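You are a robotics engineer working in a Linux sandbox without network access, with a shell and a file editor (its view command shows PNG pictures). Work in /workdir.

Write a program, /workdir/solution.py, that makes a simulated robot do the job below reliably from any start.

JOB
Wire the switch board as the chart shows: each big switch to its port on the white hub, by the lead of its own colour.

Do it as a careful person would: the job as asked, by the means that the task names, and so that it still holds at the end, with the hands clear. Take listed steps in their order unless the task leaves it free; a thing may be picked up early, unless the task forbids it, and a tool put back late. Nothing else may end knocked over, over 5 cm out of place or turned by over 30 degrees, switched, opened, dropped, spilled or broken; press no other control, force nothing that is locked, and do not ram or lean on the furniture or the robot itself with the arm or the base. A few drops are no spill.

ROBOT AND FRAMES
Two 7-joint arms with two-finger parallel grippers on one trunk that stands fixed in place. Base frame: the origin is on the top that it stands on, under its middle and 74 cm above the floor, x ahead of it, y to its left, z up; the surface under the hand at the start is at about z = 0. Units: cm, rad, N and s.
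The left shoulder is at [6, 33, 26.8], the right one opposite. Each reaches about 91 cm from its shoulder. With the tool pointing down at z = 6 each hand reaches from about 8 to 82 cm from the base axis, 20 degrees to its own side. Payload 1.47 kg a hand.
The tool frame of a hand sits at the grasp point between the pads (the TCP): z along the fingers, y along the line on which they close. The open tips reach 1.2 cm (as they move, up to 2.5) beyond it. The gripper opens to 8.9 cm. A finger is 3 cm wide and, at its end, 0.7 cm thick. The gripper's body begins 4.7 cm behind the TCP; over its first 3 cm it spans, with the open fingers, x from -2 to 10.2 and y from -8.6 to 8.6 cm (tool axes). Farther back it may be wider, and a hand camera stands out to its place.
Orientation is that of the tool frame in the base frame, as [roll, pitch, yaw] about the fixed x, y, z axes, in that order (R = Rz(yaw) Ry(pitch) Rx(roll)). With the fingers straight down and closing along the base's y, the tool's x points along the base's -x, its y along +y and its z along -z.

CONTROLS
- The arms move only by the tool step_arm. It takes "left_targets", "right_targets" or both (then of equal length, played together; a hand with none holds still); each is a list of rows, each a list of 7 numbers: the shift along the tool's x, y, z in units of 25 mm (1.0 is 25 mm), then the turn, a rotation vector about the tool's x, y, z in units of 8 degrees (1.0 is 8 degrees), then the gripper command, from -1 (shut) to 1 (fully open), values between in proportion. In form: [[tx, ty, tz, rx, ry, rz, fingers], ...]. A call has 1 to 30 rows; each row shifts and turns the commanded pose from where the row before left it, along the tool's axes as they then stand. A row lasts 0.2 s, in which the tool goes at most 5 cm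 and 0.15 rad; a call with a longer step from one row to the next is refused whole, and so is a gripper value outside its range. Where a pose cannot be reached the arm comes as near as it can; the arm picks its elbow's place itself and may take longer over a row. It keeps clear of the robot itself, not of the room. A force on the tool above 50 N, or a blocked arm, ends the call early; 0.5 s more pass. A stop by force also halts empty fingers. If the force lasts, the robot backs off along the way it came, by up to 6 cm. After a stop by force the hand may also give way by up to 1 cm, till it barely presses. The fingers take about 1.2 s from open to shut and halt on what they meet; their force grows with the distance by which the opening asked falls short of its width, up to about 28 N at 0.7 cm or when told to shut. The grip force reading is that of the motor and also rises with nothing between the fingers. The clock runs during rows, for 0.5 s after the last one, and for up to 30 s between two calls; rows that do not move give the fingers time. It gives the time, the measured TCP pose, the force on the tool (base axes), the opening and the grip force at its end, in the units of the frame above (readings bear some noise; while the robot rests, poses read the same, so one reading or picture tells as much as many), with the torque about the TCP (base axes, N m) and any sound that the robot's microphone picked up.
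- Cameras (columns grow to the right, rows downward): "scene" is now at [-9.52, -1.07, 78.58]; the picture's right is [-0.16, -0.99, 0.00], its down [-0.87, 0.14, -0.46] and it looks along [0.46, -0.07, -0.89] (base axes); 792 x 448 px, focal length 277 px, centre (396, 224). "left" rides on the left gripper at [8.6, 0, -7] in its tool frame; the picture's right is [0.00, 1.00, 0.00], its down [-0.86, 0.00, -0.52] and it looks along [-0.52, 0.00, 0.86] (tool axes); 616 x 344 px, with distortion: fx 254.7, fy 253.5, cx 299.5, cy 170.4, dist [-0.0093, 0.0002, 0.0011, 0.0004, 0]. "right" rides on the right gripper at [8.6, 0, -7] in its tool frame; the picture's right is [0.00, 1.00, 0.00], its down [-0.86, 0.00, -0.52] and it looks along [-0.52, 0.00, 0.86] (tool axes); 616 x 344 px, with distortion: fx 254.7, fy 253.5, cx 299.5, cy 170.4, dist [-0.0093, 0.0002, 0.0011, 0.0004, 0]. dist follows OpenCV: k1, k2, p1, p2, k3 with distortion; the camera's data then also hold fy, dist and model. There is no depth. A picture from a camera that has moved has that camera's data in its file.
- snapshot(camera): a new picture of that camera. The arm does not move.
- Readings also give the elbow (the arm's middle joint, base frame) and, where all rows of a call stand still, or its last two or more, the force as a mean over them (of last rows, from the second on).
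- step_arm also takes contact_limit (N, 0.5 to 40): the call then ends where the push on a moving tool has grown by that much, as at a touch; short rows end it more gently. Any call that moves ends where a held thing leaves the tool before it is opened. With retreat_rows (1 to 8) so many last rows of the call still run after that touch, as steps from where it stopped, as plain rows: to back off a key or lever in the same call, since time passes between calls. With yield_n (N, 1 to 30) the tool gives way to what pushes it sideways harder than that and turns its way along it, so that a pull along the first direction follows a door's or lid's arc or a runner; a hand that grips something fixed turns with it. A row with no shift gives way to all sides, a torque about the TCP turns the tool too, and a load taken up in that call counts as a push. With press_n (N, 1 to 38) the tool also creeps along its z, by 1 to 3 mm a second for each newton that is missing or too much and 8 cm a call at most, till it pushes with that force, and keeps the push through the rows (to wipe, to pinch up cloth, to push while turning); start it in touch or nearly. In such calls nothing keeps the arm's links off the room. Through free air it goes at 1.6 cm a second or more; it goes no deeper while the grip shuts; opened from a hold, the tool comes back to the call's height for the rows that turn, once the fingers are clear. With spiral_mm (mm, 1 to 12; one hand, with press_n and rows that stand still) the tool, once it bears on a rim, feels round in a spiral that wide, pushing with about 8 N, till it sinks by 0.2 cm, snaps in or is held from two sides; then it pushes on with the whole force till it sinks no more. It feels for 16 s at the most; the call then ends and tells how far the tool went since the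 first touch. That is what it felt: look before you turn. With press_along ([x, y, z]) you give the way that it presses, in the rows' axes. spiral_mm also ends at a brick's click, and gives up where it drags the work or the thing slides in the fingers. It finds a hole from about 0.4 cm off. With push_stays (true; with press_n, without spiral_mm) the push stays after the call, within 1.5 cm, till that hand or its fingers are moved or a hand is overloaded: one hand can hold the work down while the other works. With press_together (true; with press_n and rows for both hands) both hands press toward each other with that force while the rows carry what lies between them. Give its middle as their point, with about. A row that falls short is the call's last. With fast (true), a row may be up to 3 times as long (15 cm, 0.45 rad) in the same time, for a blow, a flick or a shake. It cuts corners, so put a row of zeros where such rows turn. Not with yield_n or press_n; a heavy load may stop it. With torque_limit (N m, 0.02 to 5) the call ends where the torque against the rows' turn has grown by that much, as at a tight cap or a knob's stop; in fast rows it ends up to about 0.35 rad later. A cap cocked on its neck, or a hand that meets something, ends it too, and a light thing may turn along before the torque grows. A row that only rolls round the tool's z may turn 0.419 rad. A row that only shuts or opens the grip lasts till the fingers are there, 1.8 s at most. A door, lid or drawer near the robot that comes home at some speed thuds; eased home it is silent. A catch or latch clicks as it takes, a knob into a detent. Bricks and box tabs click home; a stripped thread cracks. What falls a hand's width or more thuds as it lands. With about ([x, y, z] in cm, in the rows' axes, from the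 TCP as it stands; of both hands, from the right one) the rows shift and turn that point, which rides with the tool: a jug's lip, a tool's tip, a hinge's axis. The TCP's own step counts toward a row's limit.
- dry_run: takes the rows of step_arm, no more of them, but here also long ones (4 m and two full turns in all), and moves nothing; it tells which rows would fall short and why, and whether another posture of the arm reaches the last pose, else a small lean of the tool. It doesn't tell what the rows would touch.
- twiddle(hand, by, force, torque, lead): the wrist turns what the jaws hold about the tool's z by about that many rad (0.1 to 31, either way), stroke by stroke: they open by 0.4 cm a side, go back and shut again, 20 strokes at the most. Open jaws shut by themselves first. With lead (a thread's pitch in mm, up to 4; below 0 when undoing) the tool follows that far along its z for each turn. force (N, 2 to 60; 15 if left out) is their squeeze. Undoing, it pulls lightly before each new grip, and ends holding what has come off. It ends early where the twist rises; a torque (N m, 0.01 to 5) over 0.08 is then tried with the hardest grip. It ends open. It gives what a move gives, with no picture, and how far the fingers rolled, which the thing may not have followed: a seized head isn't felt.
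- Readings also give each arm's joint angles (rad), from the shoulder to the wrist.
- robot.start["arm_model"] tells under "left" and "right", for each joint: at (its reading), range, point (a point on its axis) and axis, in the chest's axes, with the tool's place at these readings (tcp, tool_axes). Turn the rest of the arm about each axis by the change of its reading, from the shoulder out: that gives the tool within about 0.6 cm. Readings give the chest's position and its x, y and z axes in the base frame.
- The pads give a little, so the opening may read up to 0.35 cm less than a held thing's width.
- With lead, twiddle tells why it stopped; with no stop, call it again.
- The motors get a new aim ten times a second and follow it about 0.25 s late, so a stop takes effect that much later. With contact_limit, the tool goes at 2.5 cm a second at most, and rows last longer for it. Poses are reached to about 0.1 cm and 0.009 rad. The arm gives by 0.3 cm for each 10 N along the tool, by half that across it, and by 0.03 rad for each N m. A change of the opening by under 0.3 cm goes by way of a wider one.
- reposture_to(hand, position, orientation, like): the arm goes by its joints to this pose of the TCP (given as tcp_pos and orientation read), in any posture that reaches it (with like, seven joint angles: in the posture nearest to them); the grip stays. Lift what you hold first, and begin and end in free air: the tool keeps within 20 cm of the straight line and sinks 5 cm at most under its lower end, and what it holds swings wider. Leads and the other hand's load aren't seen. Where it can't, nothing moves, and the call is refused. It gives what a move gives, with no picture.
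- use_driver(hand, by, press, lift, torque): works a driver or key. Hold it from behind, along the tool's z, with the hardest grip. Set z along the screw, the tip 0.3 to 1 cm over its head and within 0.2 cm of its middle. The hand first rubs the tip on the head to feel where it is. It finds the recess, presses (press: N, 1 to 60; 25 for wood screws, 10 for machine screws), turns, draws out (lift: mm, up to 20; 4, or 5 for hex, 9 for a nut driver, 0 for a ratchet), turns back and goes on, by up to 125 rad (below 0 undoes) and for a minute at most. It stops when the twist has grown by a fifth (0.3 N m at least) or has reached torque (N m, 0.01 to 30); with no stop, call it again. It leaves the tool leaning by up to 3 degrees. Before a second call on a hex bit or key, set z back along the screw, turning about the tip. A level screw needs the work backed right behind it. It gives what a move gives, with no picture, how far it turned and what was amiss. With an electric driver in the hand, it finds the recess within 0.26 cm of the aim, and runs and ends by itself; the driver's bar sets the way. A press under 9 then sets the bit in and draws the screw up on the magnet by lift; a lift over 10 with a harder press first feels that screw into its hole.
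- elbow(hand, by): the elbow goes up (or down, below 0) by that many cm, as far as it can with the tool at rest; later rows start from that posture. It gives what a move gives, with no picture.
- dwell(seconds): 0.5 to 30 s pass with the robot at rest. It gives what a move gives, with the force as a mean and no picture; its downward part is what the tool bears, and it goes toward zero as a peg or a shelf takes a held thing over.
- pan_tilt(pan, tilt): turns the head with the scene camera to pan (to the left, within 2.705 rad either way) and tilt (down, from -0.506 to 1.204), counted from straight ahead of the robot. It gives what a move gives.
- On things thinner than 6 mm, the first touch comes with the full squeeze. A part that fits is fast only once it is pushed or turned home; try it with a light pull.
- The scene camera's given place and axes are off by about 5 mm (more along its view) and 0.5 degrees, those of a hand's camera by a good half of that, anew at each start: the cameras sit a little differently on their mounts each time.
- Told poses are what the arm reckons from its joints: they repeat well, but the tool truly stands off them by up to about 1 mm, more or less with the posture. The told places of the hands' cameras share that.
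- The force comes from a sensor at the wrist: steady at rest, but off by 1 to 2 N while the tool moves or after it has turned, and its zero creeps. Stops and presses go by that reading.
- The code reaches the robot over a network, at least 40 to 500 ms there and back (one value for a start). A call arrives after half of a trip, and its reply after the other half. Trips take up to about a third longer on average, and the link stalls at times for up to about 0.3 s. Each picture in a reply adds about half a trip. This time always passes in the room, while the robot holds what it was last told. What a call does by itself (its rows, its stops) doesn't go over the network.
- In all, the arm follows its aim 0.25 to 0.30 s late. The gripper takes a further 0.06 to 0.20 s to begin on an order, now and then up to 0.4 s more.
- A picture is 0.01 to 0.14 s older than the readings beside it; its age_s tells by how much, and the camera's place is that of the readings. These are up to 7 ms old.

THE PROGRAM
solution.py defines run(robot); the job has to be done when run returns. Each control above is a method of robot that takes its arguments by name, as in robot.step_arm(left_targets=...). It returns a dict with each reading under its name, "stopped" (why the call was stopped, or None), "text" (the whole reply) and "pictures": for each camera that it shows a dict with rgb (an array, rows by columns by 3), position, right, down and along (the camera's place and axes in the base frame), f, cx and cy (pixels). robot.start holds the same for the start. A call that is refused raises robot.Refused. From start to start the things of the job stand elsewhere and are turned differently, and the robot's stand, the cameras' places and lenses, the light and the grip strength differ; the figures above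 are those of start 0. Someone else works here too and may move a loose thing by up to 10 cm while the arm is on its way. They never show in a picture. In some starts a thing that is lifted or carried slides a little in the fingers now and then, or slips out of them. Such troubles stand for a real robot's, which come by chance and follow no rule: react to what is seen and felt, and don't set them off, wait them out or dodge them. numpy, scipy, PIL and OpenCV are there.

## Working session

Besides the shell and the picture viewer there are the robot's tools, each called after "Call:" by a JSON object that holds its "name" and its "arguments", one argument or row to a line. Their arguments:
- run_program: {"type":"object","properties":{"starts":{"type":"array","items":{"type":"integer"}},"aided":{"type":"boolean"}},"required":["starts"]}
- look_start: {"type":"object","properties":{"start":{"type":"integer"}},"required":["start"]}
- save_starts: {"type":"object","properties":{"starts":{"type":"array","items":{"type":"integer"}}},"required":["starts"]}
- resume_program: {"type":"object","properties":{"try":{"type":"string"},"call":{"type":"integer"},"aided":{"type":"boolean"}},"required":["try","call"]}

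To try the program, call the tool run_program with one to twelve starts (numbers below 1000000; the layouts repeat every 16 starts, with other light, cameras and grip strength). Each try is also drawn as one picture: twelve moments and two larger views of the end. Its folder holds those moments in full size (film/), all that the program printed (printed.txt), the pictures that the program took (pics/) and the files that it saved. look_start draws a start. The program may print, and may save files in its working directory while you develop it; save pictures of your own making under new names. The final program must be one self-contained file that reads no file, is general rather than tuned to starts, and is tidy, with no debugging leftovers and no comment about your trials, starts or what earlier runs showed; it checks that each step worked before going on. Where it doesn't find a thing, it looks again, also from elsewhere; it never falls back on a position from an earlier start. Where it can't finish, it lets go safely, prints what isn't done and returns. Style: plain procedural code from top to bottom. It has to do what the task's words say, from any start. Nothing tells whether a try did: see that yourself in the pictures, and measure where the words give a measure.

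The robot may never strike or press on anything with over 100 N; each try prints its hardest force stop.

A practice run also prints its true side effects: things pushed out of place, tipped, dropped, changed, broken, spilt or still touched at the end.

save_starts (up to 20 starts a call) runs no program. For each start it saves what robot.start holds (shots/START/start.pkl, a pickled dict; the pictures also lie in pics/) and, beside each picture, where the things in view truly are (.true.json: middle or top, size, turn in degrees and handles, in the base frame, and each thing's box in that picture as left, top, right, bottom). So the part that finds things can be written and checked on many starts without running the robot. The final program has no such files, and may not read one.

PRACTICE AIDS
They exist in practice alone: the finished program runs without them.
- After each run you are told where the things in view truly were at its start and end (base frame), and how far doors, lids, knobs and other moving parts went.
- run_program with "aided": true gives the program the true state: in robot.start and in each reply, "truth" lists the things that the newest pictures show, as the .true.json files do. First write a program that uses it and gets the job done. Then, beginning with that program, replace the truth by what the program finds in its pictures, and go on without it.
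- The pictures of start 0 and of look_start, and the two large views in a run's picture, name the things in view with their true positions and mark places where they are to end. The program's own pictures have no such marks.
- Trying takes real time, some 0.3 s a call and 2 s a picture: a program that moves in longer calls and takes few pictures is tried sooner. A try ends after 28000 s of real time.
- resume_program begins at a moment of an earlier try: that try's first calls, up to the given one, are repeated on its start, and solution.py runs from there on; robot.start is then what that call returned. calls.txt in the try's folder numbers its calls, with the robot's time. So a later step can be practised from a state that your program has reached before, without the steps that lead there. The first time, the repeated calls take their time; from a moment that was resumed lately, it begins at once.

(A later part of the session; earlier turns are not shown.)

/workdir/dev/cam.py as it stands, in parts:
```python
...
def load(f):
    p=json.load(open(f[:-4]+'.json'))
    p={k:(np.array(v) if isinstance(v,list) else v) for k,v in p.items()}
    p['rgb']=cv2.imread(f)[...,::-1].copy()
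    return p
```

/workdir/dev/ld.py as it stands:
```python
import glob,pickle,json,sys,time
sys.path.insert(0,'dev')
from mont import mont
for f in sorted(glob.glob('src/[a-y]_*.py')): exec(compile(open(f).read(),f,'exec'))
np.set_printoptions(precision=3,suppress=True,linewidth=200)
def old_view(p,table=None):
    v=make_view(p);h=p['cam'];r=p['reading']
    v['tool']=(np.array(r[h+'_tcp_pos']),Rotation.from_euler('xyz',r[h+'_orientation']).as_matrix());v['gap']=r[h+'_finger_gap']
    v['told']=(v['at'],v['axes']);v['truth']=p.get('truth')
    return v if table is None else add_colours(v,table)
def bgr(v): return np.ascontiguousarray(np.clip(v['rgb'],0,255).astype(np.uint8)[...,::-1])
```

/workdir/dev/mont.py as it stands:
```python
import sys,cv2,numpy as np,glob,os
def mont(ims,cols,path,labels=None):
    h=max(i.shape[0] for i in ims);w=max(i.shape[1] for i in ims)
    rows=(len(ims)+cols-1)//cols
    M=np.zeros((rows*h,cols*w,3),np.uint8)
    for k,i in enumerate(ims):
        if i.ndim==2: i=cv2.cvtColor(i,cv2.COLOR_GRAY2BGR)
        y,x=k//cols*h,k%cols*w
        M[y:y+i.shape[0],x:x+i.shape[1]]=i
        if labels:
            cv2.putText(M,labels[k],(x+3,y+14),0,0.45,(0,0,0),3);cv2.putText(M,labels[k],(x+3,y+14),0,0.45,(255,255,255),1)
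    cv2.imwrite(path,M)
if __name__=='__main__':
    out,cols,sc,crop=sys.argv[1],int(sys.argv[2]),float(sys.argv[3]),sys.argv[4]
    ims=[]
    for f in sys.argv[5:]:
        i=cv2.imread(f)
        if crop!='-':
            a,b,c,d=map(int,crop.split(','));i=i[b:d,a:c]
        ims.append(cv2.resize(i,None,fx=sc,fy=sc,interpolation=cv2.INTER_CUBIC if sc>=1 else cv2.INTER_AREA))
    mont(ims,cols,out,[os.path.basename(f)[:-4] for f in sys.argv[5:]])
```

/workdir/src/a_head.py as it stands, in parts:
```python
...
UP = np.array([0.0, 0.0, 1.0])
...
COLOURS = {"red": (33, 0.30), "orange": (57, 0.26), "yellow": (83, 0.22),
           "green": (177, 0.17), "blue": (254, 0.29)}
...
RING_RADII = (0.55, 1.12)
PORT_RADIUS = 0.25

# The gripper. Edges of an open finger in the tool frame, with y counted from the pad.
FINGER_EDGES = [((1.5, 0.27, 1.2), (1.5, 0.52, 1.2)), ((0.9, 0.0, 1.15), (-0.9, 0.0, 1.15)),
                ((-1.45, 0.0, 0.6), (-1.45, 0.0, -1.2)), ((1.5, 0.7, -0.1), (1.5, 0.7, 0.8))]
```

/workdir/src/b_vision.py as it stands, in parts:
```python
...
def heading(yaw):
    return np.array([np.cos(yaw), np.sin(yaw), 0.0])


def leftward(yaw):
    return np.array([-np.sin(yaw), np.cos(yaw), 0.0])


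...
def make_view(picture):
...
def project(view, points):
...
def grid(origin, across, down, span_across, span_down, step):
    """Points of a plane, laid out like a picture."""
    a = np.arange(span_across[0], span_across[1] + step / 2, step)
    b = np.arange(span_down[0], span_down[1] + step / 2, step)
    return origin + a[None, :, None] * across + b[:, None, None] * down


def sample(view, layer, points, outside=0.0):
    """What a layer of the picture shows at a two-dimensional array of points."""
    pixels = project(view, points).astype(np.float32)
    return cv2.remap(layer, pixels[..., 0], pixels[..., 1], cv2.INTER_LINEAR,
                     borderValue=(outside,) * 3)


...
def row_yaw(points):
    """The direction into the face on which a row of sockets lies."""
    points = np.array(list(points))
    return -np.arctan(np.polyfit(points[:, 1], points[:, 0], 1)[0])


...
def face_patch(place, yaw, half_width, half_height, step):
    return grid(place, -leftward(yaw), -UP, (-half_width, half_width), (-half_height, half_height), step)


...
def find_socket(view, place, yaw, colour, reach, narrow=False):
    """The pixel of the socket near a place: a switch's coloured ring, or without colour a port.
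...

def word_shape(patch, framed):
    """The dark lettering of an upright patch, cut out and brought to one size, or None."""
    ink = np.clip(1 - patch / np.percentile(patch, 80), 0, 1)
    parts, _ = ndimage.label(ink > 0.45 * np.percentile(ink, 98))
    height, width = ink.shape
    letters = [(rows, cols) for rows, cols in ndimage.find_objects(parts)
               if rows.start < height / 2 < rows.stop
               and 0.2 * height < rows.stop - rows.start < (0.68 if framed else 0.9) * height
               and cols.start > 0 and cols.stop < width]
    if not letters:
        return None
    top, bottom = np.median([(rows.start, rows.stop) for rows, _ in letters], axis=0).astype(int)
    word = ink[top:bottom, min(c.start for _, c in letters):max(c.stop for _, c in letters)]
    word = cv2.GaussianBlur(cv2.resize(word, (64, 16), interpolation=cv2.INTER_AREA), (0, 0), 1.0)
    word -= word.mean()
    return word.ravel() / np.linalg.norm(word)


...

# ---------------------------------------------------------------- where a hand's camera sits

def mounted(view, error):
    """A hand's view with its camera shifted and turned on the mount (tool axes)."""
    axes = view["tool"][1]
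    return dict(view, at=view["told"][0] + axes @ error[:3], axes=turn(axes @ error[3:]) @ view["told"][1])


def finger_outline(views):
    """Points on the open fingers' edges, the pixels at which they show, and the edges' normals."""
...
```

View /workdir/v/a.png

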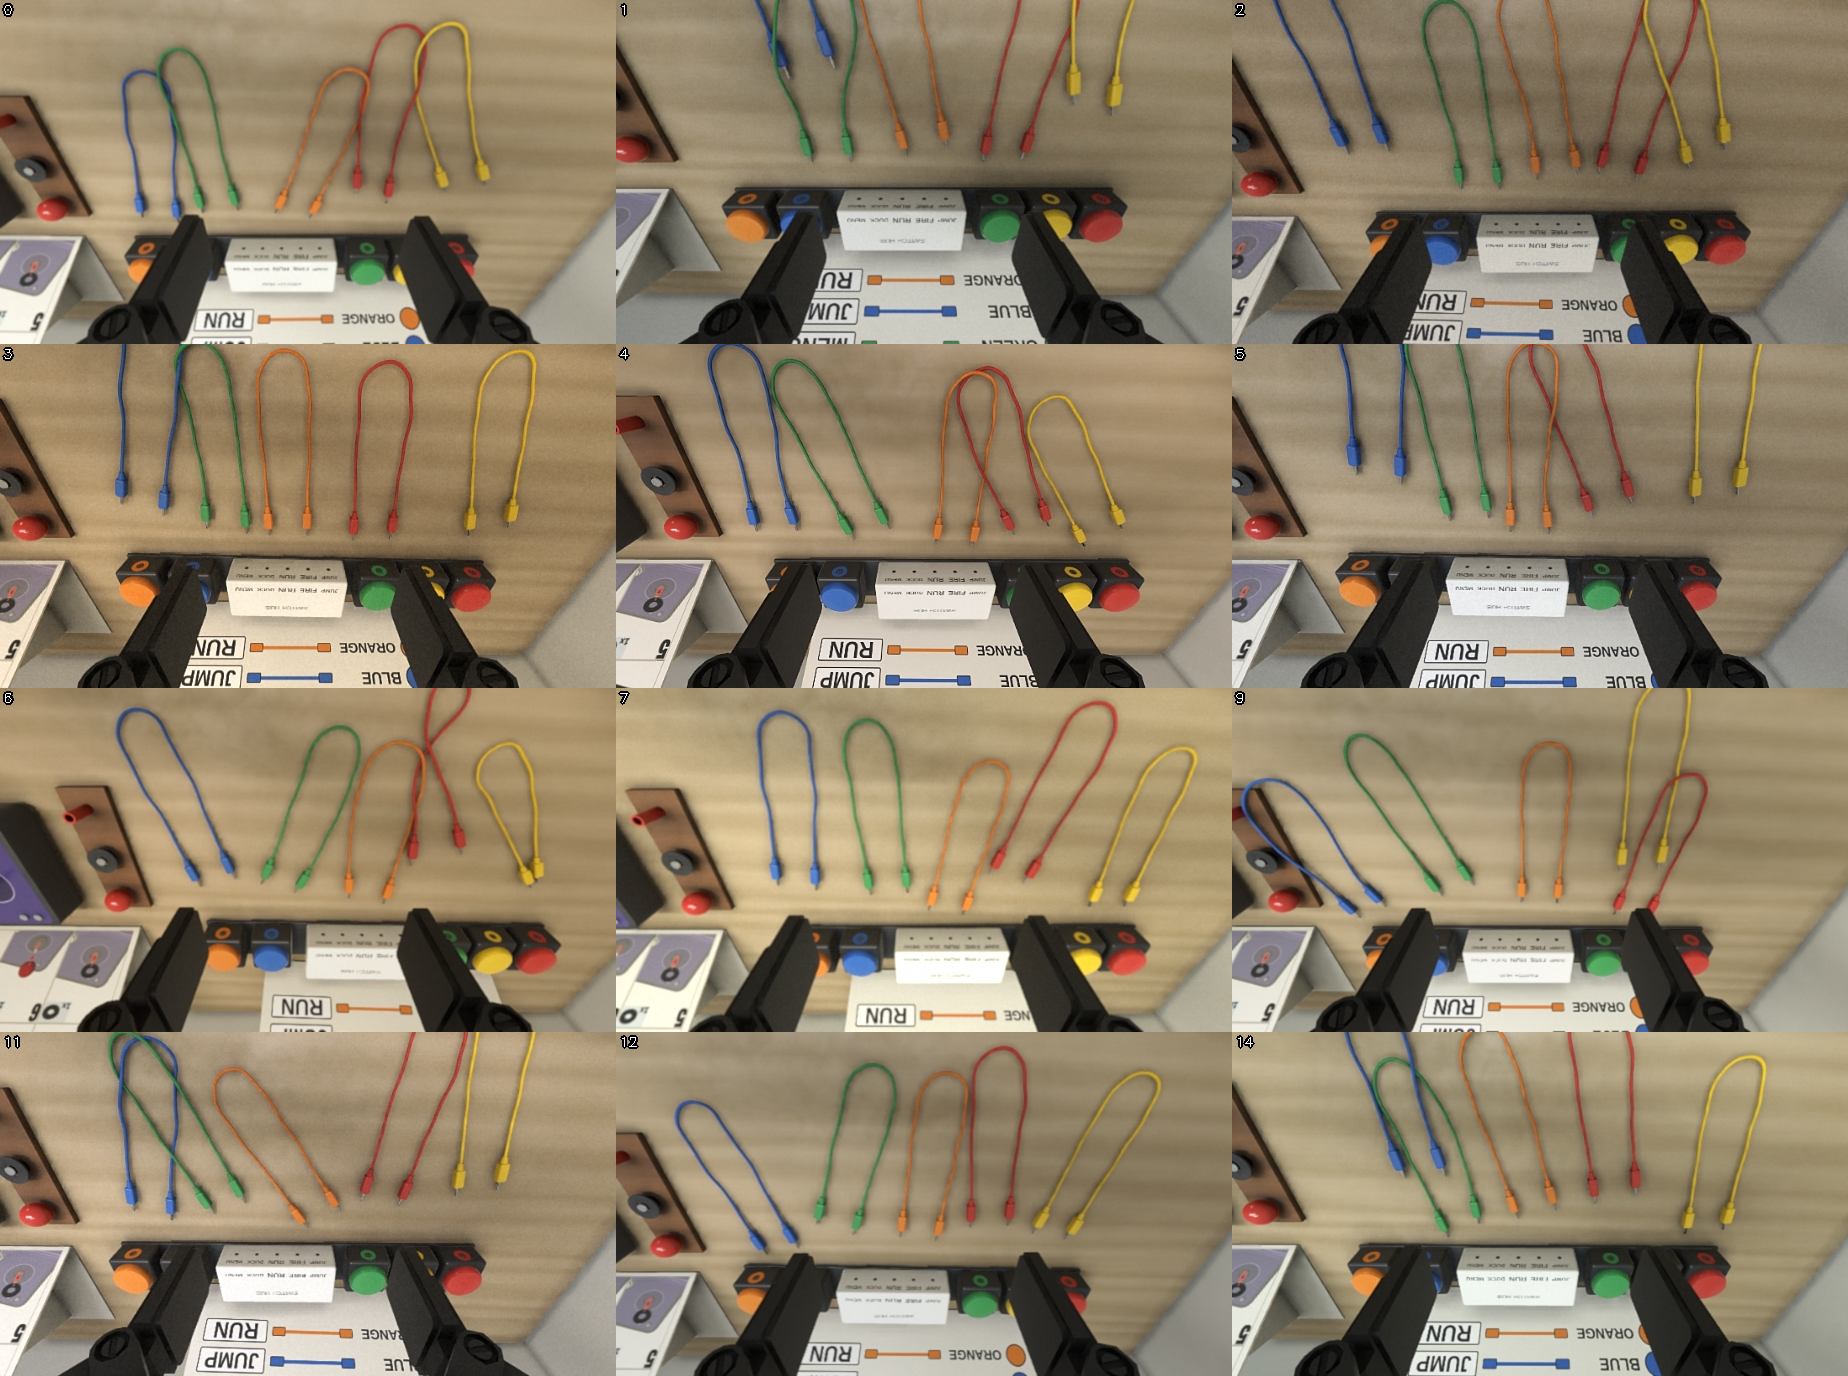

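View /workdir/start0/pics/000_scene.png

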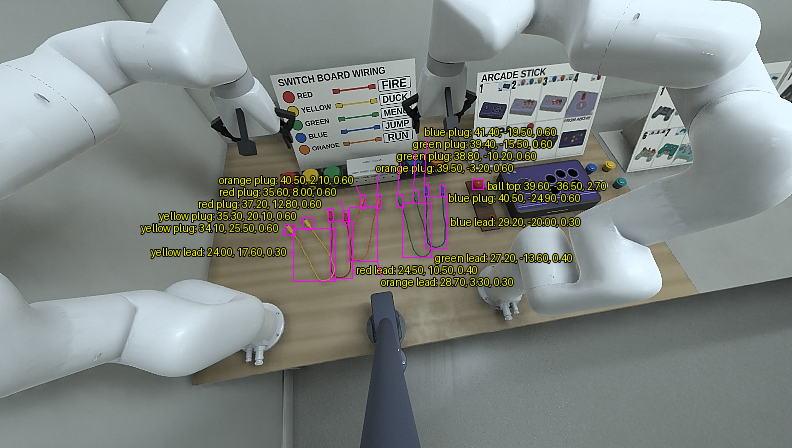

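```bash
cd /workdir && cat > dev/t3.py <<'E'
exec(open('dev/ld.py').read())
C=pickle.load(open('dev/cal005.pkl','rb'))
ims=[];lb=[]
for s in [0,1,2,3,4,5,6,7,9,11,12,14]:
    P=pickle.load(open(f'runs/005_start{s}/mypics.pkl','rb'))
    err,so,tab=C[s]
    m=mounted(old_view(P[1],tab),err)
    b=[t for p in P for t in p['truth'] if t['name']=='switch board'][0];yaw=np.radians(b['yaw']+90)
    ch=[t for p in P for t in p['truth'] if t['name']=='wiring chart']
    print(s,b['centre'],ch and (ch[0]['centre'],ch[0]['yaw'],ch[0]['size']))
    c=np.array(b['centre'])*[1,1,0]
    down=-(np.cos(0.35)*UP+np.sin(0.35)*heading(yaw))
    ims.append(sample(m,m['rgb'],grid(c+7*heading(yaw),-leftward(yaw),down,(-30,30),(-32,0),0.125))[...,::-1].astype(np.uint8));lb.append(str(s))
mont(ims,4,'v/a.png',lb)
E
python3 dev/t3.py
```

```text
0 [50.8, -0.1, 3.1] []
1 [41.0, 1.0, 3.1] []
2 [45.0, 4.3, 3.1] []
3 [45.3, 1.3, 3.1] []
4 [46.0, 6.0, 3.1] []
5 [45.1, -0.4, 3.1] []
6 [49.9, 12.4, 3.1] []
7 [50.1, 8.5, 3.1] []
9 [51.0, 1.0, 3.1] []
11 [45.1, -0.2, 3.1] []
12 [50.1, -0.4, 3.1] []
14 [46.0, 1.0, 3.1] []
```

View /workdir/v/a.png

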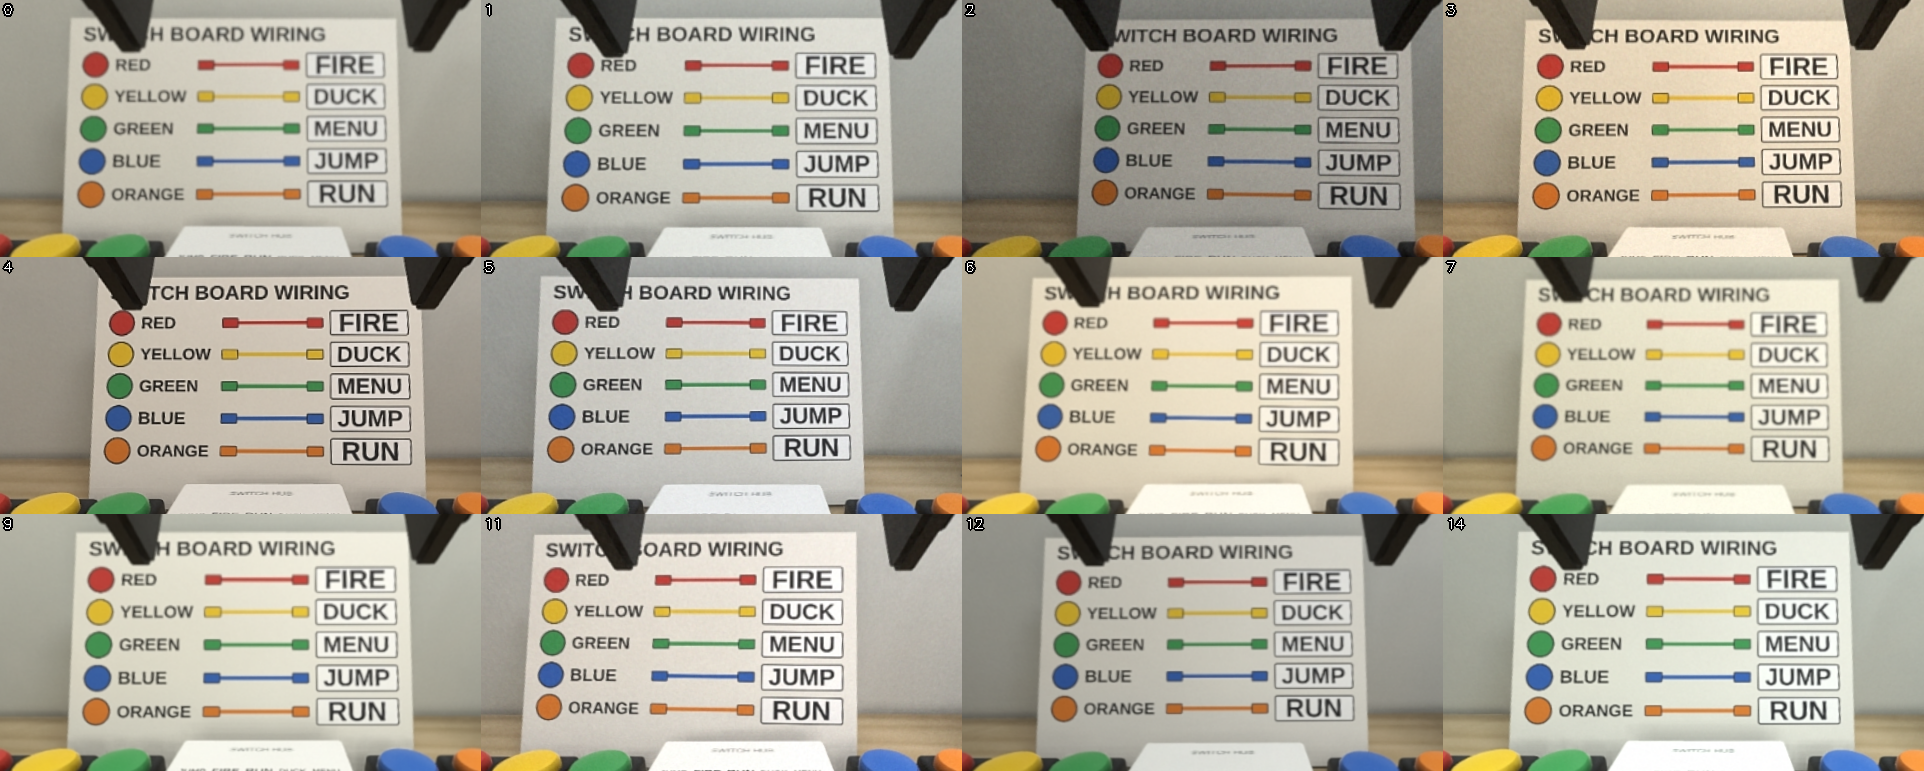

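```bash
cd /workdir && python3 - <<'E'
import re
s=open('src/b_vision.py').read()
a=s.index('def word_shape');b=s.index('# ---------------------------------------------------------------- where a hand')
new='''def word_shape(patch):
    """The dark lettering of an upright patch, without its frame and brought to one size, or None."""
    ink = np.clip(1 - patch / max(np.percentile(patch, 80), 1), 0, 1)
    ink = np.maximum(ink - ndimage.maximum_filter(ink, (1, 7)).min(axis=0), 0)
    ink = np.maximum(ink - ndimage.grey_opening(ink, (1, ink.shape[1] // 3)), 0)
    parts, _ = ndimage.label(ink > 0.5 * np.percentile(ink, 98))
    height, width = ink.shape
    letters = [(rows, cols) for rows, cols in ndimage.find_objects(parts)
               if rows.start < height / 2 < rows.stop and rows.stop - rows.start > 0.25 * height
               and cols.start > 0 and cols.stop < width]
    if not letters:
        return None
    top, bottom = np.median([(rows.start, rows.stop) for rows, _ in letters], axis=0).astype(int)
    word = ink[top:bottom, min(c.start for _, c in letters):max(c.stop for _, c in letters)]
    word = cv2.GaussianBlur(cv2.resize(word, (64, 16), interpolation=cv2.INTER_AREA), (0, 0), 1.0)
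    word -= word.mean()
    return word.ravel() / np.linalg.norm(word)


def chart_words(view, place, yaw):
    """For each colour, the word that the chart behind a place shows right of its drawn lead, or None."""
    right, down = -leftward(yaw), -np.cos(CHART_LEAN) * UP - np.sin(CHART_LEAN) * heading(yaw)
    points = grid(place * [1, 1, 0] + 10 * heading(yaw), right, down, (-28, 22), (-28, -5.5), 0.1)
    ends = []
    for colour in COLOURS:
        parts, count = ndimage.label(ndimage.binary_opening(sample(view, view[colour], points) > 0.2, iterations=3))
        if count == 0:
            return None
        ends.append(max((points[parts == index + 1].mean(axis=0) for index in range(count)), key=right.dot))
    if np.ptp(np.array(ends) @ right) > 2:
        return None
    words = [word_shape(sample(view, view["grey"], grid(end, right, down, (1.6, 12.6), (-1.3, 1.3), 0.05)))
             for end in ends]
    return None if any(word is None for word in words) else dict(zip(COLOURS, words))


def match_labels(words, view, ports, yaw):
    """For each colour, the number of the port whose label is the chart's word, or None."""
    half = np.linalg.norm(ports[1] - ports[0]) / 2
    labels = [word_shape(sample(view, view["grey"], face_patch(port + LABEL_RISE * UP, yaw, half, 0.65, 0.02)))
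              for port in ports]
    if any(label is None for label in labels):
        return None
    likeness = np.array(list(words.values())) @ np.array(labels).T
    rows, cols = linear_sum_assignment(-likeness)
    DBG['like']=likeness;DBG['labels']=labels
    if likeness[rows, cols].mean() < 0.5 or (likeness.argmax(axis=1) == cols).sum() < len(cols) - 1:
        return None
    return dict(zip(words, cols))


'''
open('src/b_vision.py','w').write(s[:a]+new+s[b:])
s=open('src/a_head.py').read()
s=s.replace("PORT_RADIUS = 0.25\n","PORT_RADIUS = 0.25\nLABEL_RISE = 1.55\nCHART_LEAN = 0.45\n")
open('src/a_head.py','w').write(s)
E
sed -i '1a DBG={}' dev/ld.py
cat > dev/t3.py <<'E'
exec(open('dev/ld.py').read())
C=pickle.load(open('dev/cal005.pkl','rb'))
ims=[];lb=[]
for s in [0,1,2,3,4,5,6,7,9,11,12,14]:
    P=pickle.load(open(f'runs/005_start{s}/mypics.pkl','rb'))
    err,so,tab=C[s];yaw=row_yaw(so.values())
    V=[mounted(old_view(p,tab),err) for p in P[:3]]
    w=chart_words(V[1],so[2],yaw);DBG.clear()
    m=w and match_labels(w,V[2],[so[i] for i in range(5)],yaw)
    L=DBG.get('like')
    print(s,m and [int(x) for x in m.values()], None if L is None else (L[range(5),[1,2,3,4,0]],np.sort(L,1)[:,-2]))
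    if w: ims+=[np.clip(128-x.reshape(16,64)*2000,0,255).astype(np.uint8).repeat(2,0).repeat(2,1) for x in list(w.values())+DBG.get('labels',list(w.values()))]
mont(ims,10,'v/a.png')
E
python3 dev/t3.py
```

```text
0 [1, 2, 3, 4, 0] (array([0.784, 0.962, 0.902, 0.866, 0.894], dtype=float32), array([ 0.258,  0.226,  0.228,  0.234, -0.07 ], dtype=float32))
1 None None
2 [1, 2, 3, 4, 0] (array([0.896, 0.954, 0.946, 0.905, 0.951], dtype=float32), array([ 0.223,  0.179,  0.256,  0.127, -0.075], dtype=float32))
3 [1, 2, 3, 4, 0] (array([0.957, 0.988, 0.965, 0.957, 0.966], dtype=float32), array([ 0.248,  0.2  ,  0.299,  0.19 , -0.093], dtype=float32))
4 None None
5 None None
6 [1, 2, 3, 4, 0] (array([0.802, 0.956, 0.922, 0.905, 0.91 ], dtype=float32), array([ 0.249,  0.189,  0.213,  0.155, -0.084], dtype=float32))
7 [1, 2, 3, 4, 0] (array([0.681, 0.944, 0.914, 0.872, 0.872], dtype=float32), array([ 0.225,  0.157,  0.185,  0.087, -0.065], dtype=float32))
9 None None
11 None None
12 [1, 2, 3, 4, 0] (array([0.902, 0.967, 0.946, 0.863, 0.916], dtype=float32), array([ 0.24 ,  0.268,  0.239,  0.144, -0.023], dtype=float32))
14 None None
```

View /workdir/v/a.png

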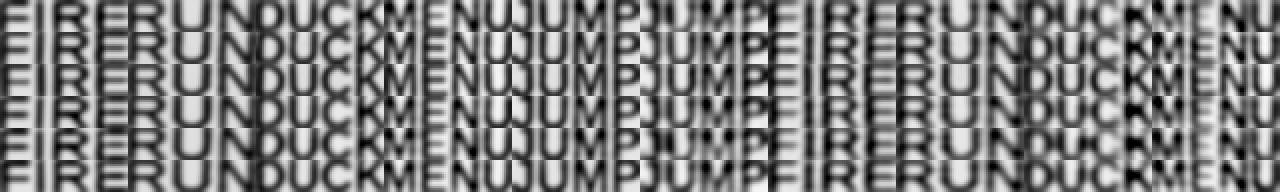

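```bash
cd /workdir && cat > dev/t4.py <<'E'
exec(open('dev/ld.py').read())
C=pickle.load(open('dev/cal005.pkl','rb'))
ims=[];lb=[]
PAL={'red':(0,0,255),'orange':(0,140,255),'yellow':(0,255,255),'green':(0,200,0),'blue':(255,80,0)}
def cm(v): return sum(v[c][...,None]*np.array(PAL[c],np.float32) for c in PAL)
for s in [0,1,2,3,4,5,6,7,9,11,12,14]:
    P=pickle.load(open(f'runs/005_start{s}/mypics.pkl','rb'))
    err,so,tab=C[s];yaw=row_yaw(so.values())
    v=mounted(old_view(P[1],tab),err)
    right, down = -leftward(yaw), -np.cos(CHART_LEAN) * UP - np.sin(CHART_LEAN) * heading(yaw)
    points = grid(so[2] * [1, 1, 0] + 10 * heading(yaw), right, down, (-28, 22), (-28, -5.5), 0.125)
    ims.append(sample(v,cm(v),points).astype(np.uint8));print(s,tab)
mont(ims,4,'v/a.png')
E
python3 dev/t4.py
cat >> dev/ld.py <<'E'
PAL={'red':(0,0,255),'orange':(0,140,255),'yellow':(0,255,255),'green':(0,200,0),'blue':(255,80,0)}
def cm(v): return sum(v[c][...,None]*np.array(PAL[c],np.float32) for c in PAL)
E
```

```text
0 [147.578 129.75  100.141]
1 [128.59  115.117  90.332]
2 [121.178 106.781  83.693]
3 [149.906 124.359  89.781]
4 [149.17  128.575  98.992]
5 [134.602 119.68   97.344]
6 [160.139 137.094 102.875]
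7 [177.719 158.141 120.75 ]
9 [149.5   134.449 103.754]
11 [156.463 136.938 108.256]
12 [142.688 128.221 101.516]
14 [150.707 136.888 107.801]
```

View /workdir/v/a.png

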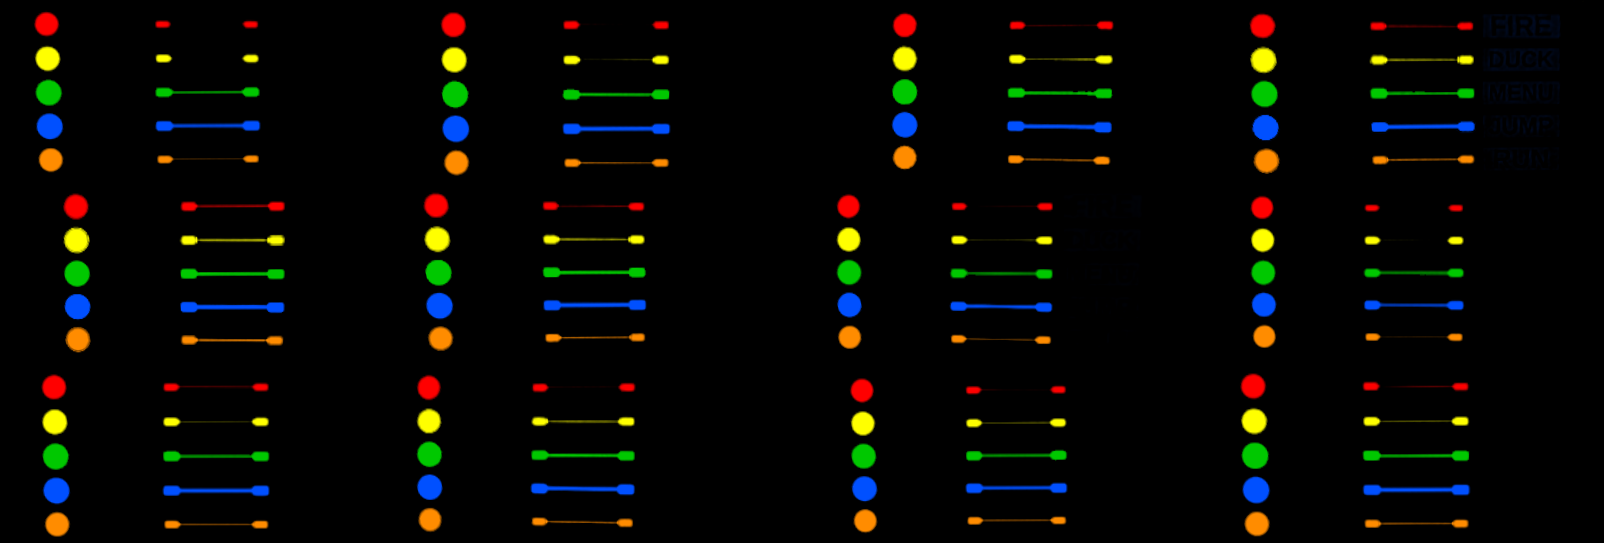

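```bash
cd /workdir && python3 - <<'E'
s=open('src/b_vision.py').read()
old=s[s.index("        parts, count = ndimage.label(ndimage.binary_opening(sample(view, view[colour], points) > 0.2"):s.index("    if np.ptp(np.array(ends) @ right) > 2:")]
new='''        drawn = points[ndimage.binary_opening(sample(view, view[colour], points) > 0.3, iterations=2)]
        if len(drawn) == 0:
            return None
        ends.append(drawn[drawn @ right > np.max(drawn @ right) - 1.6].mean(axis=0))
'''
open('src/b_vision.py','w').write(s.replace(old,new))
E
python3 dev/t3.py
cat > dev/t4.py <<'E'
exec(open('dev/ld.py').read())
C=pickle.load(open('dev/cal005.pkl','rb'))
ims=[];lb=[]
for s,ks in [(1,(2,3,4,5)),(6,(2,3,4,5)),(7,(2,3,8,9))]:
    P=pickle.load(open(f'runs/005_start{s}/mypics.pkl','rb'))
    for k in ks: ims.append(bgr(make_view(P[k])));lb.append(f'{s}:{k}')
mont([ims[i] for j in range(4) for i in (j,j+4,j+8)],3,'v/a.png',[lb[i] for j in range(4) for i in (j,j+4,j+8)])
E
python3 dev/t4.py; ls runs/004_start0 runs/004_start0/pics
```

```text
0 [1, 2, 3, 4, 0] (array([0.776, 0.97 , 0.915, 0.88 , 0.903], dtype=float32), array([ 0.258,  0.226,  0.237,  0.232, -0.096], dtype=float32))
1 [1, 2, 3, 4, 0] (array([0.922, 0.97 , 0.957, 0.916, 0.921], dtype=float32), array([ 0.271,  0.175,  0.271,  0.172, -0.096], dtype=float32))
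2 [1, 2, 3, 4, 0] (array([0.931, 0.95 , 0.947, 0.906, 0.946], dtype=float32), array([ 0.232,  0.212,  0.261,  0.132, -0.065], dtype=float32))
3 [1, 2, 3, 4, 0] (array([0.954, 0.983, 0.969, 0.952, 0.965], dtype=float32), array([ 0.248,  0.236,  0.29 ,  0.166, -0.1  ], dtype=float32))
4 [1, 2, 3, 4, 0] (array([0.981, 0.973, 0.957, 0.944, 0.917], dtype=float32), array([0.221, 0.204, 0.272, 0.138, 0.039], dtype=float32))
5 [1, 2, 3, 4, 0] (array([0.958, 0.982, 0.953, 0.961, 0.969], dtype=float32), array([ 0.264,  0.199,  0.276,  0.233, -0.033], dtype=float32))
6 [1, 2, 3, 4, 0] (array([0.789, 0.961, 0.916, 0.904, 0.903], dtype=float32), array([ 0.248,  0.202,  0.208,  0.141, -0.057], dtype=float32))
7 [1, 2, 3, 4, 0] (array([0.631, 0.944, 0.915, 0.872, 0.872], dtype=float32), array([ 0.221,  0.186,  0.202,  0.114, -0.097], dtype=float32))
9 [1, 2, 3, 4, 0] (array([0.859, 0.953, 0.922, 0.91 , 0.897], dtype=float32), array([ 0.244,  0.229,  0.227,  0.225, -0.12 ], dtype=float32))
11 [1, 2, 3, 4, 0] (array([0.915, 0.976, 0.963, 0.917, 0.953], dtype=float32), array([ 0.225,  0.201,  0.26 ,  0.138, -0.074], dtype=float32))
12 [1, 2, 3, 4, 0] (array([0.888, 0.972, 0.948, 0.893, 0.909], dtype=float32), array([ 0.254,  0.265,  0.229,  0.181, -0.018], dtype=float32))
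14 [1, 2, 3, 4, 0] (array([0.899, 0.98 , 0.944, 0.93 , 0.956], dtype=float32), array([ 0.222,  0.224,  0.278,  0.197, -0.007], dtype=float32))
runs/004_start0:
calls.txt
film
film.png
mypics.pkl
pics
printed.txt
solution.py

runs/004_start0/pics:
000_left.json
000_left.png
000_right.json
000_right.png
000_scene.json
000_scene.png
010_left.json
010_left.png
013_left.json
013_left.png
018_left.json
018_left.png
023_left.json
023_left.png
028_left.json
028_left.png
032_left.json
032_left.png
037_left.json
037_left.png
039_left.json
039_left.png
055_left.json
055_left.png
059_left.json
059_left.png
064_left.json
064_left.png
069_left.json
069_left.png
074_left.json
074_left.png
079_left.json
079_left.png
084_left.json
084_left.png
089_left.json
089_left.png
094_left.json
094_left.png
099_left.json
099_left.png
104_left.json
104_left.png
109_left.json
109_left.png
```

View /workdir/v/a.png

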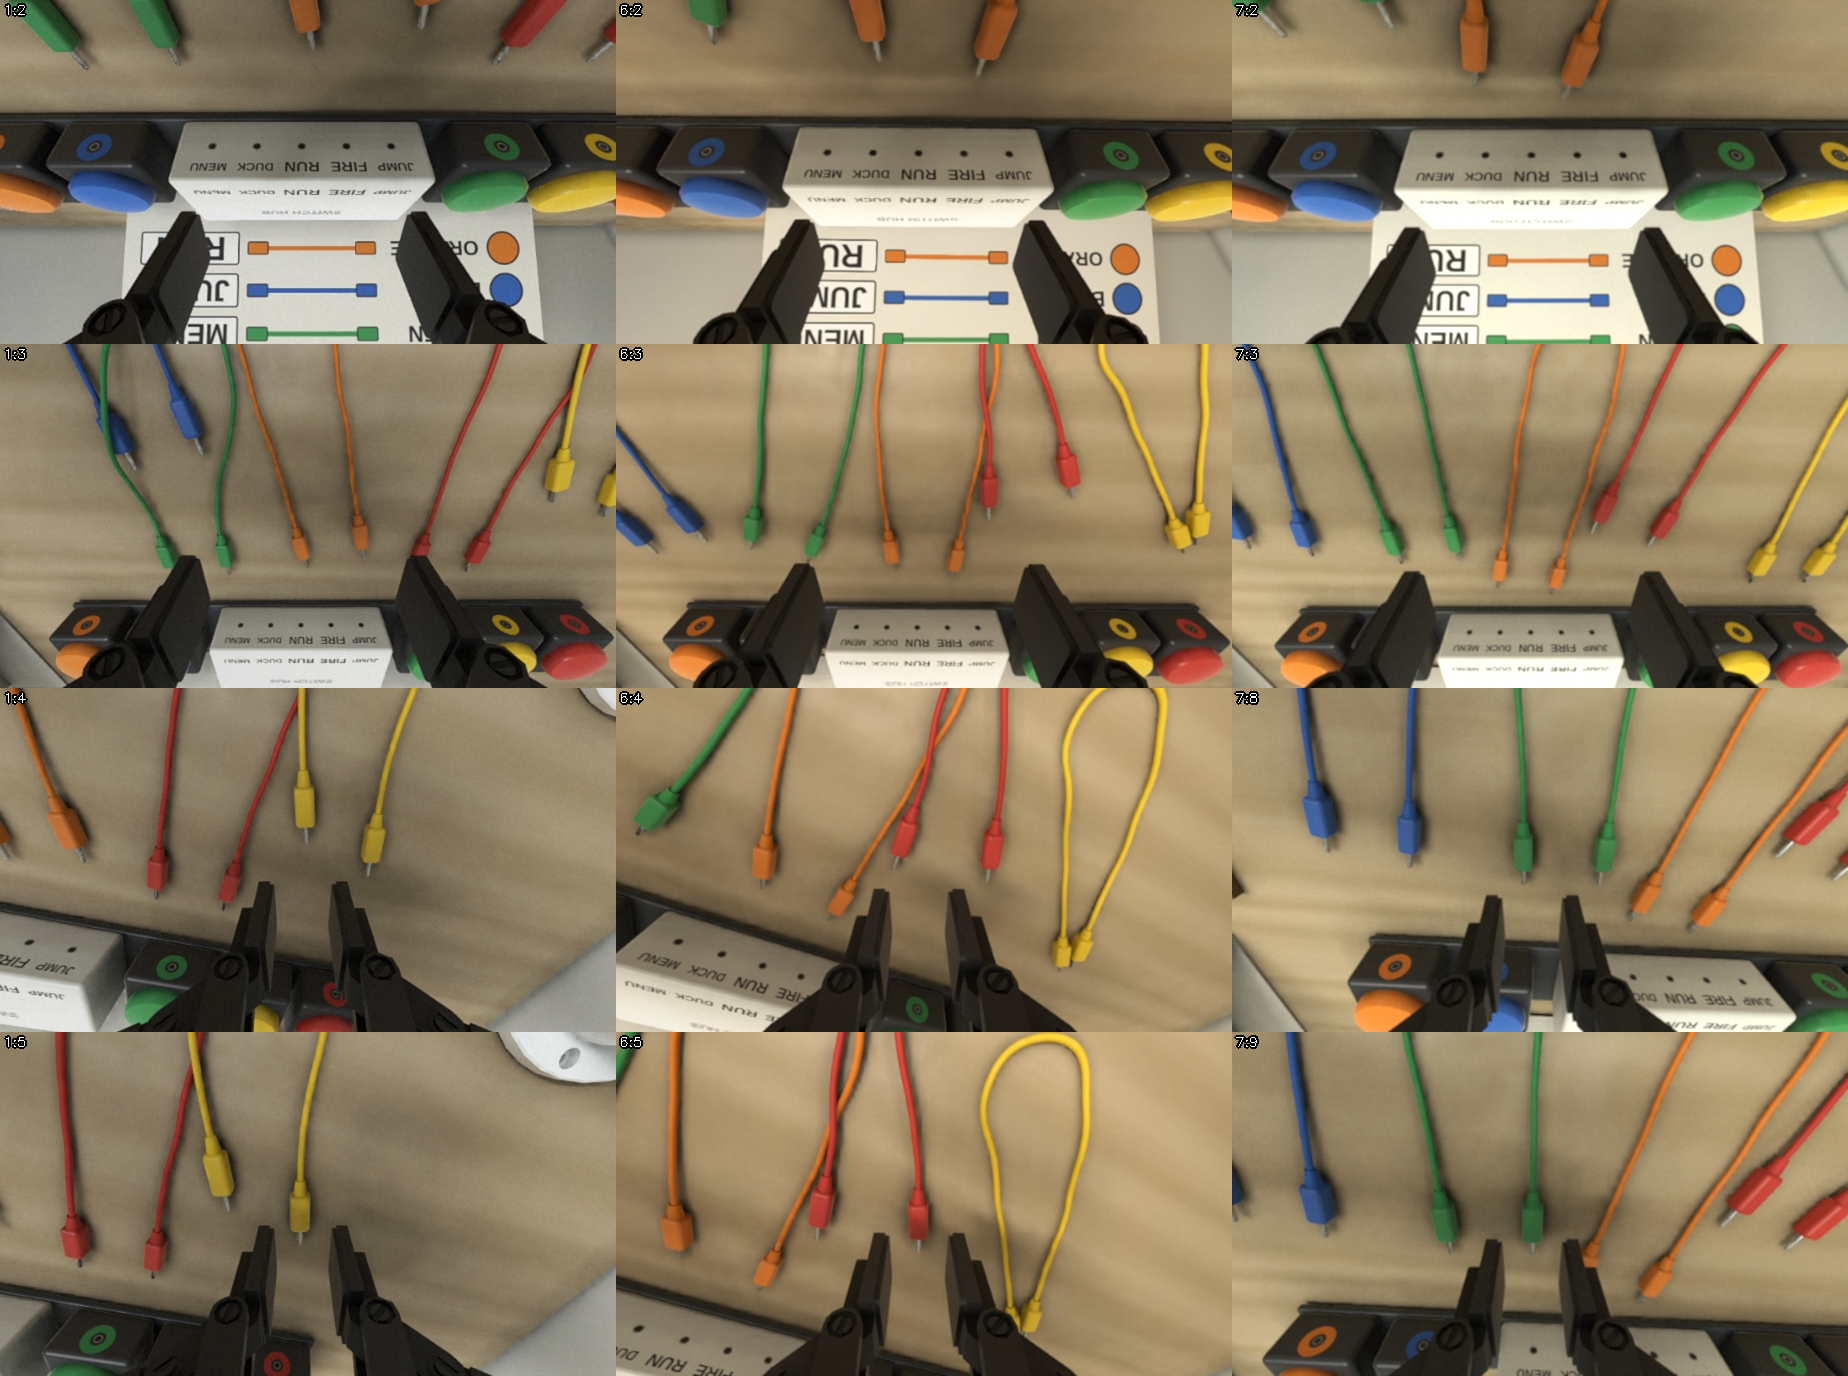

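```bash
cd /workdir && cat > dev/t2.py <<'E'
exec(open('dev/ld.py').read())
C=pickle.load(open('dev/cal005.pkl','rb'))
OFF={'red':24.5,'yellow':17.5,'green':10.5,'blue':-17,'orange':-24.5,0:3,1:0,2:-3,3:-6,4:-9}
D=[];ims=[]
for s,(err,so,tab) in C.items():
    P=pickle.load(open(f'runs/005_start{s}/mypics.pkl','rb'))
    V=[old_view(p,tab) for p in P[:4]]
    b=[t for p in P for t in p['truth'] if t['name']=='switch board'][0];yaw=np.radians(b['yaw']+90)
    c=np.array(b['centre'])*[1,1,0]
    sg=[]
    for k in (0,1,2,3):
        m=mounted(V[k],err);L=[]
        for n,o in OFF.items():
            X=c-4*heading(yaw)+o*leftward(yaw)+SOCKET_Z*UP;u=project(m,X)
            if u[1]>195 and not 235<u[0]<365 or not 25<u[0]<590 or u[1]<15: continue
            px=find_socket(m,X,yaw,n if n in COLOURS else None,0.9)
            if px is not None: L.append((n in COLOURS,OFF[n],*px))
        if L: sg.append((V[k],np.array(L)))
    D.append((V,sg,c,yaw,finger_outline(V)))
print([[len(x[1]) for x in d[1]] for d in D])
NG=9
def one(g,e,d,verbose=False):
    V,sg,c,yaw,(pts,px,n)=d
    A=V[0]['tool'][1]
    d=np.zeros((2,4,6,3))
    d[:,0,:,2]+=g[0];d[:,1,:,2]+=g[1];d[:,[0,3],:,0]+=g[4];d[:,2,:,0]-=g[4]
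    for j,sd in enumerate((1,-1)): d[j,1:3,:,1]+=sd*g[2];d[j,3,:,1]+=sd*g[3]
    f=((project(mounted(V[0],e[:6]),pts+d.reshape(-1,3)@A.T)-px)*n).sum(1)
    y=yaw+e[8]
    q=[project(mounted(v,e[:6]),c+[e[6],e[7],0]-(4+g[8]+L[:,:1]*g[6])*heading(y)+L[:,1:2]*leftward(y)+(SOCKET_Z+g[5]+L[:,:1]*g[7])*UP)-L[:,2:] for v,L in sg]
    if verbose: print(e,f.reshape(8,6).mean(1).round(1),np.concatenate(q).std(0),[x.mean(0).round(1) for x in q])
    return np.concatenate([f/0.6,np.concatenate(q).ravel()/0.4,e[:3]/0.2,e[3:6]/0.004,e[6:8]/0.06,[e[8]/0.005]])
def res(x):
    g=x[:NG]
    return np.concatenate([g[:5]/0.3,g[5:]/0.1]+[one(g,x[NG+9*i:NG+9+9*i],d) for i,d in enumerate(D)])
x=np.r_[np.zeros(NG),np.concatenate([np.r_[C[s][0],0,0,0] for s in C])]
for it in range(12):
    r=res(x);J=np.array([(res(x+1e-5*e)-r)/1e-5 for e in np.eye(len(x))]).T if it<3 else J
    w=1/np.sqrt(1+r*r)
    H=J.T@(J*w[:,None]);x=x-np.linalg.solve(H,J.T@(w*r))
print(x[:NG],np.sqrt(np.diag(np.linalg.inv(H)))[:NG+9])
for i,d in enumerate(D): one(x[:NG],x[NG+9*i:NG+9+9*i],d,True)
E=x[NG:].reshape(-1,9);print(E.mean(0),E.std(0))
pickle.dump({s:(E[i,:6],C[s][1],C[s][2]) for i,s in enumerate(C)},open('dev/cal005b.pkl','wb'))
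E
time python3 dev/t2.py
```

```text
[[5, 7, 5], [5, 7, 5], [5, 7, 5], [5, 7, 5], [5, 7, 5], [5, 7, 5], [4, 7, 5], [5, 7, 5], [5, 7, 5], [5, 7, 5], [5, 7, 5], [5, 7, 5]]
[-0.405 -0.093  0.025 -0.08   0.116  0.093 -0.005  0.001 -0.009] [0.106 0.086 0.04  0.063 0.083 0.036 0.013 0.011 0.034 0.032 0.015 0.036 0.001 0.001 0.001 0.029 0.017 0.002]
[ 0.108 -0.206 -0.165  0.003 -0.011 -0.003  0.011  0.035 -0.007] [ 0.2 -0.   0.2  0.1 -0.3  0.   0.1  0.1] [0.16 0.12] [array([0.1, 0.1]), array([ 0.1, -0.2]), array([-0.2,  0.1])]
[-0.108 -0.132 -0.284  0.001 -0.003 -0.     0.004  0.047  0.001] [ 0.2 -0.1  0.  -0.  -0.2 -0.1 -0.  -0.1] [0.175 0.126] [array([0.2, 0. ]), array([ 0. , -0.2]), array([-0.2,  0.1])]
[ 0.019  0.189 -0.024 -0.005  0.004 -0.008  0.031 -0.055  0.006] [-0.2 -0.  -0.1  0.1 -0.1 -0.2 -0.1 -0.1] [0.159 0.159] [array([0.1, 0.2]), array([-0. , -0.1]), array([ 0. , -0.2])]
[ 0.321 -0.066 -0.158 -0.002 -0.001 -0.007 -0.015  0.027 -0.003] [ 0.1  0.  -0.2 -0.1 -0.1 -0.1 -0.1 -0.1] [0.083 0.08 ] [array([0.1, 0.1]), array([-0.,  0.]), array([-0. , -0.1])]
[ 0.009 -0.032 -0.035 -0.003 -0.003 -0.008  0.04  -0.003  0.002] [ 0.1  0.1 -0.2 -0.  -0.  -0.2 -0.2 -0.3] [0.09 0.08] [array([0.1, 0.1]), array([-0., -0.]), array([-0., -0.])]
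[-0.169 -0.177 -0.032  0.     0.    -0.003  0.043 -0.024  0.002] [-0.1 -0.1 -0.1 -0.1 -0.1 -0.2 -0.1 -0.2] [0.369 0.215] [array([0.1, 0.2]), array([-0.1, -0.3]), array([-0.1, -0. ])]
[ 0.119 -0.172  0.013  0.002 -0.003 -0.001 -0.027  0.004  0.005] [-0.   0.1  0.1  0.1 -0.   0.1 -0.   0.1] [0.151 0.073] [array([ 0.2, -0.1]), array([ 0., -0.]), array([-0.1,  0.1])]
[ 0.229 -0.016  0.343 -0.001  0.001 -0.002 -0.045 -0.034  0.002] [ 0.2  0.2  0.1  0.2 -0.1  0.1  0.2  0.2] [0.26  0.225] [array([0.2, 0. ]), array([0.1, 0.3]), array([-0.3, -0.2])]
[ 0.454 -0.025 -0.265 -0.001 -0.004 -0.004  0.037 -0.018  0.002] [ 0.1  0.2  0.1  0.1 -0.1  0.1  0.1  0. ] [0.15  0.077] [array([ 0., -0.]), array([0., 0.]), array([-0. ,  0.1])]
[ 0.305  0.11  -0.678  0.003 -0.    -0.007 -0.039 -0.01   0.003] [ 0.   0.  -0.1  0.  -0.1 -0.2 -0.1 -0.1] [0.113 0.093] [array([-0.1,  0.1]), array([-0., -0.]), array([ 0.1, -0.1])]
[ 0.263 -0.053 -0.088 -0.005 -0.001  0.001 -0.207 -0.044 -0.   ] [0.2 0.2 0.1 0.1 0.2 0.2 0.1 0.1] [0.863 0.446] [array([-0.1, -0.6]), array([0.1, 0.4]), array([0.2, 0.3])]
[-0.34  -0.03   0.206  0.003 -0.006 -0.002  0.027 -0.129 -0.004] [ 0.3  0.   0.  -0.1 -0.1 -0.1  0.1 -0.1] [0.188 0.087] [array([-0.1,  0. ]), array([0.1, 0. ]), array([-0.,  0.])]
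[ 0.101 -0.051 -0.097 -0.    -0.002 -0.004 -0.012 -0.017  0.001] [0.221 0.111 0.245 0.003 0.004 0.003 0.066 0.045 0.004]
real	0m6.227s
user	0m5.927s
sys	0m0.789s
```

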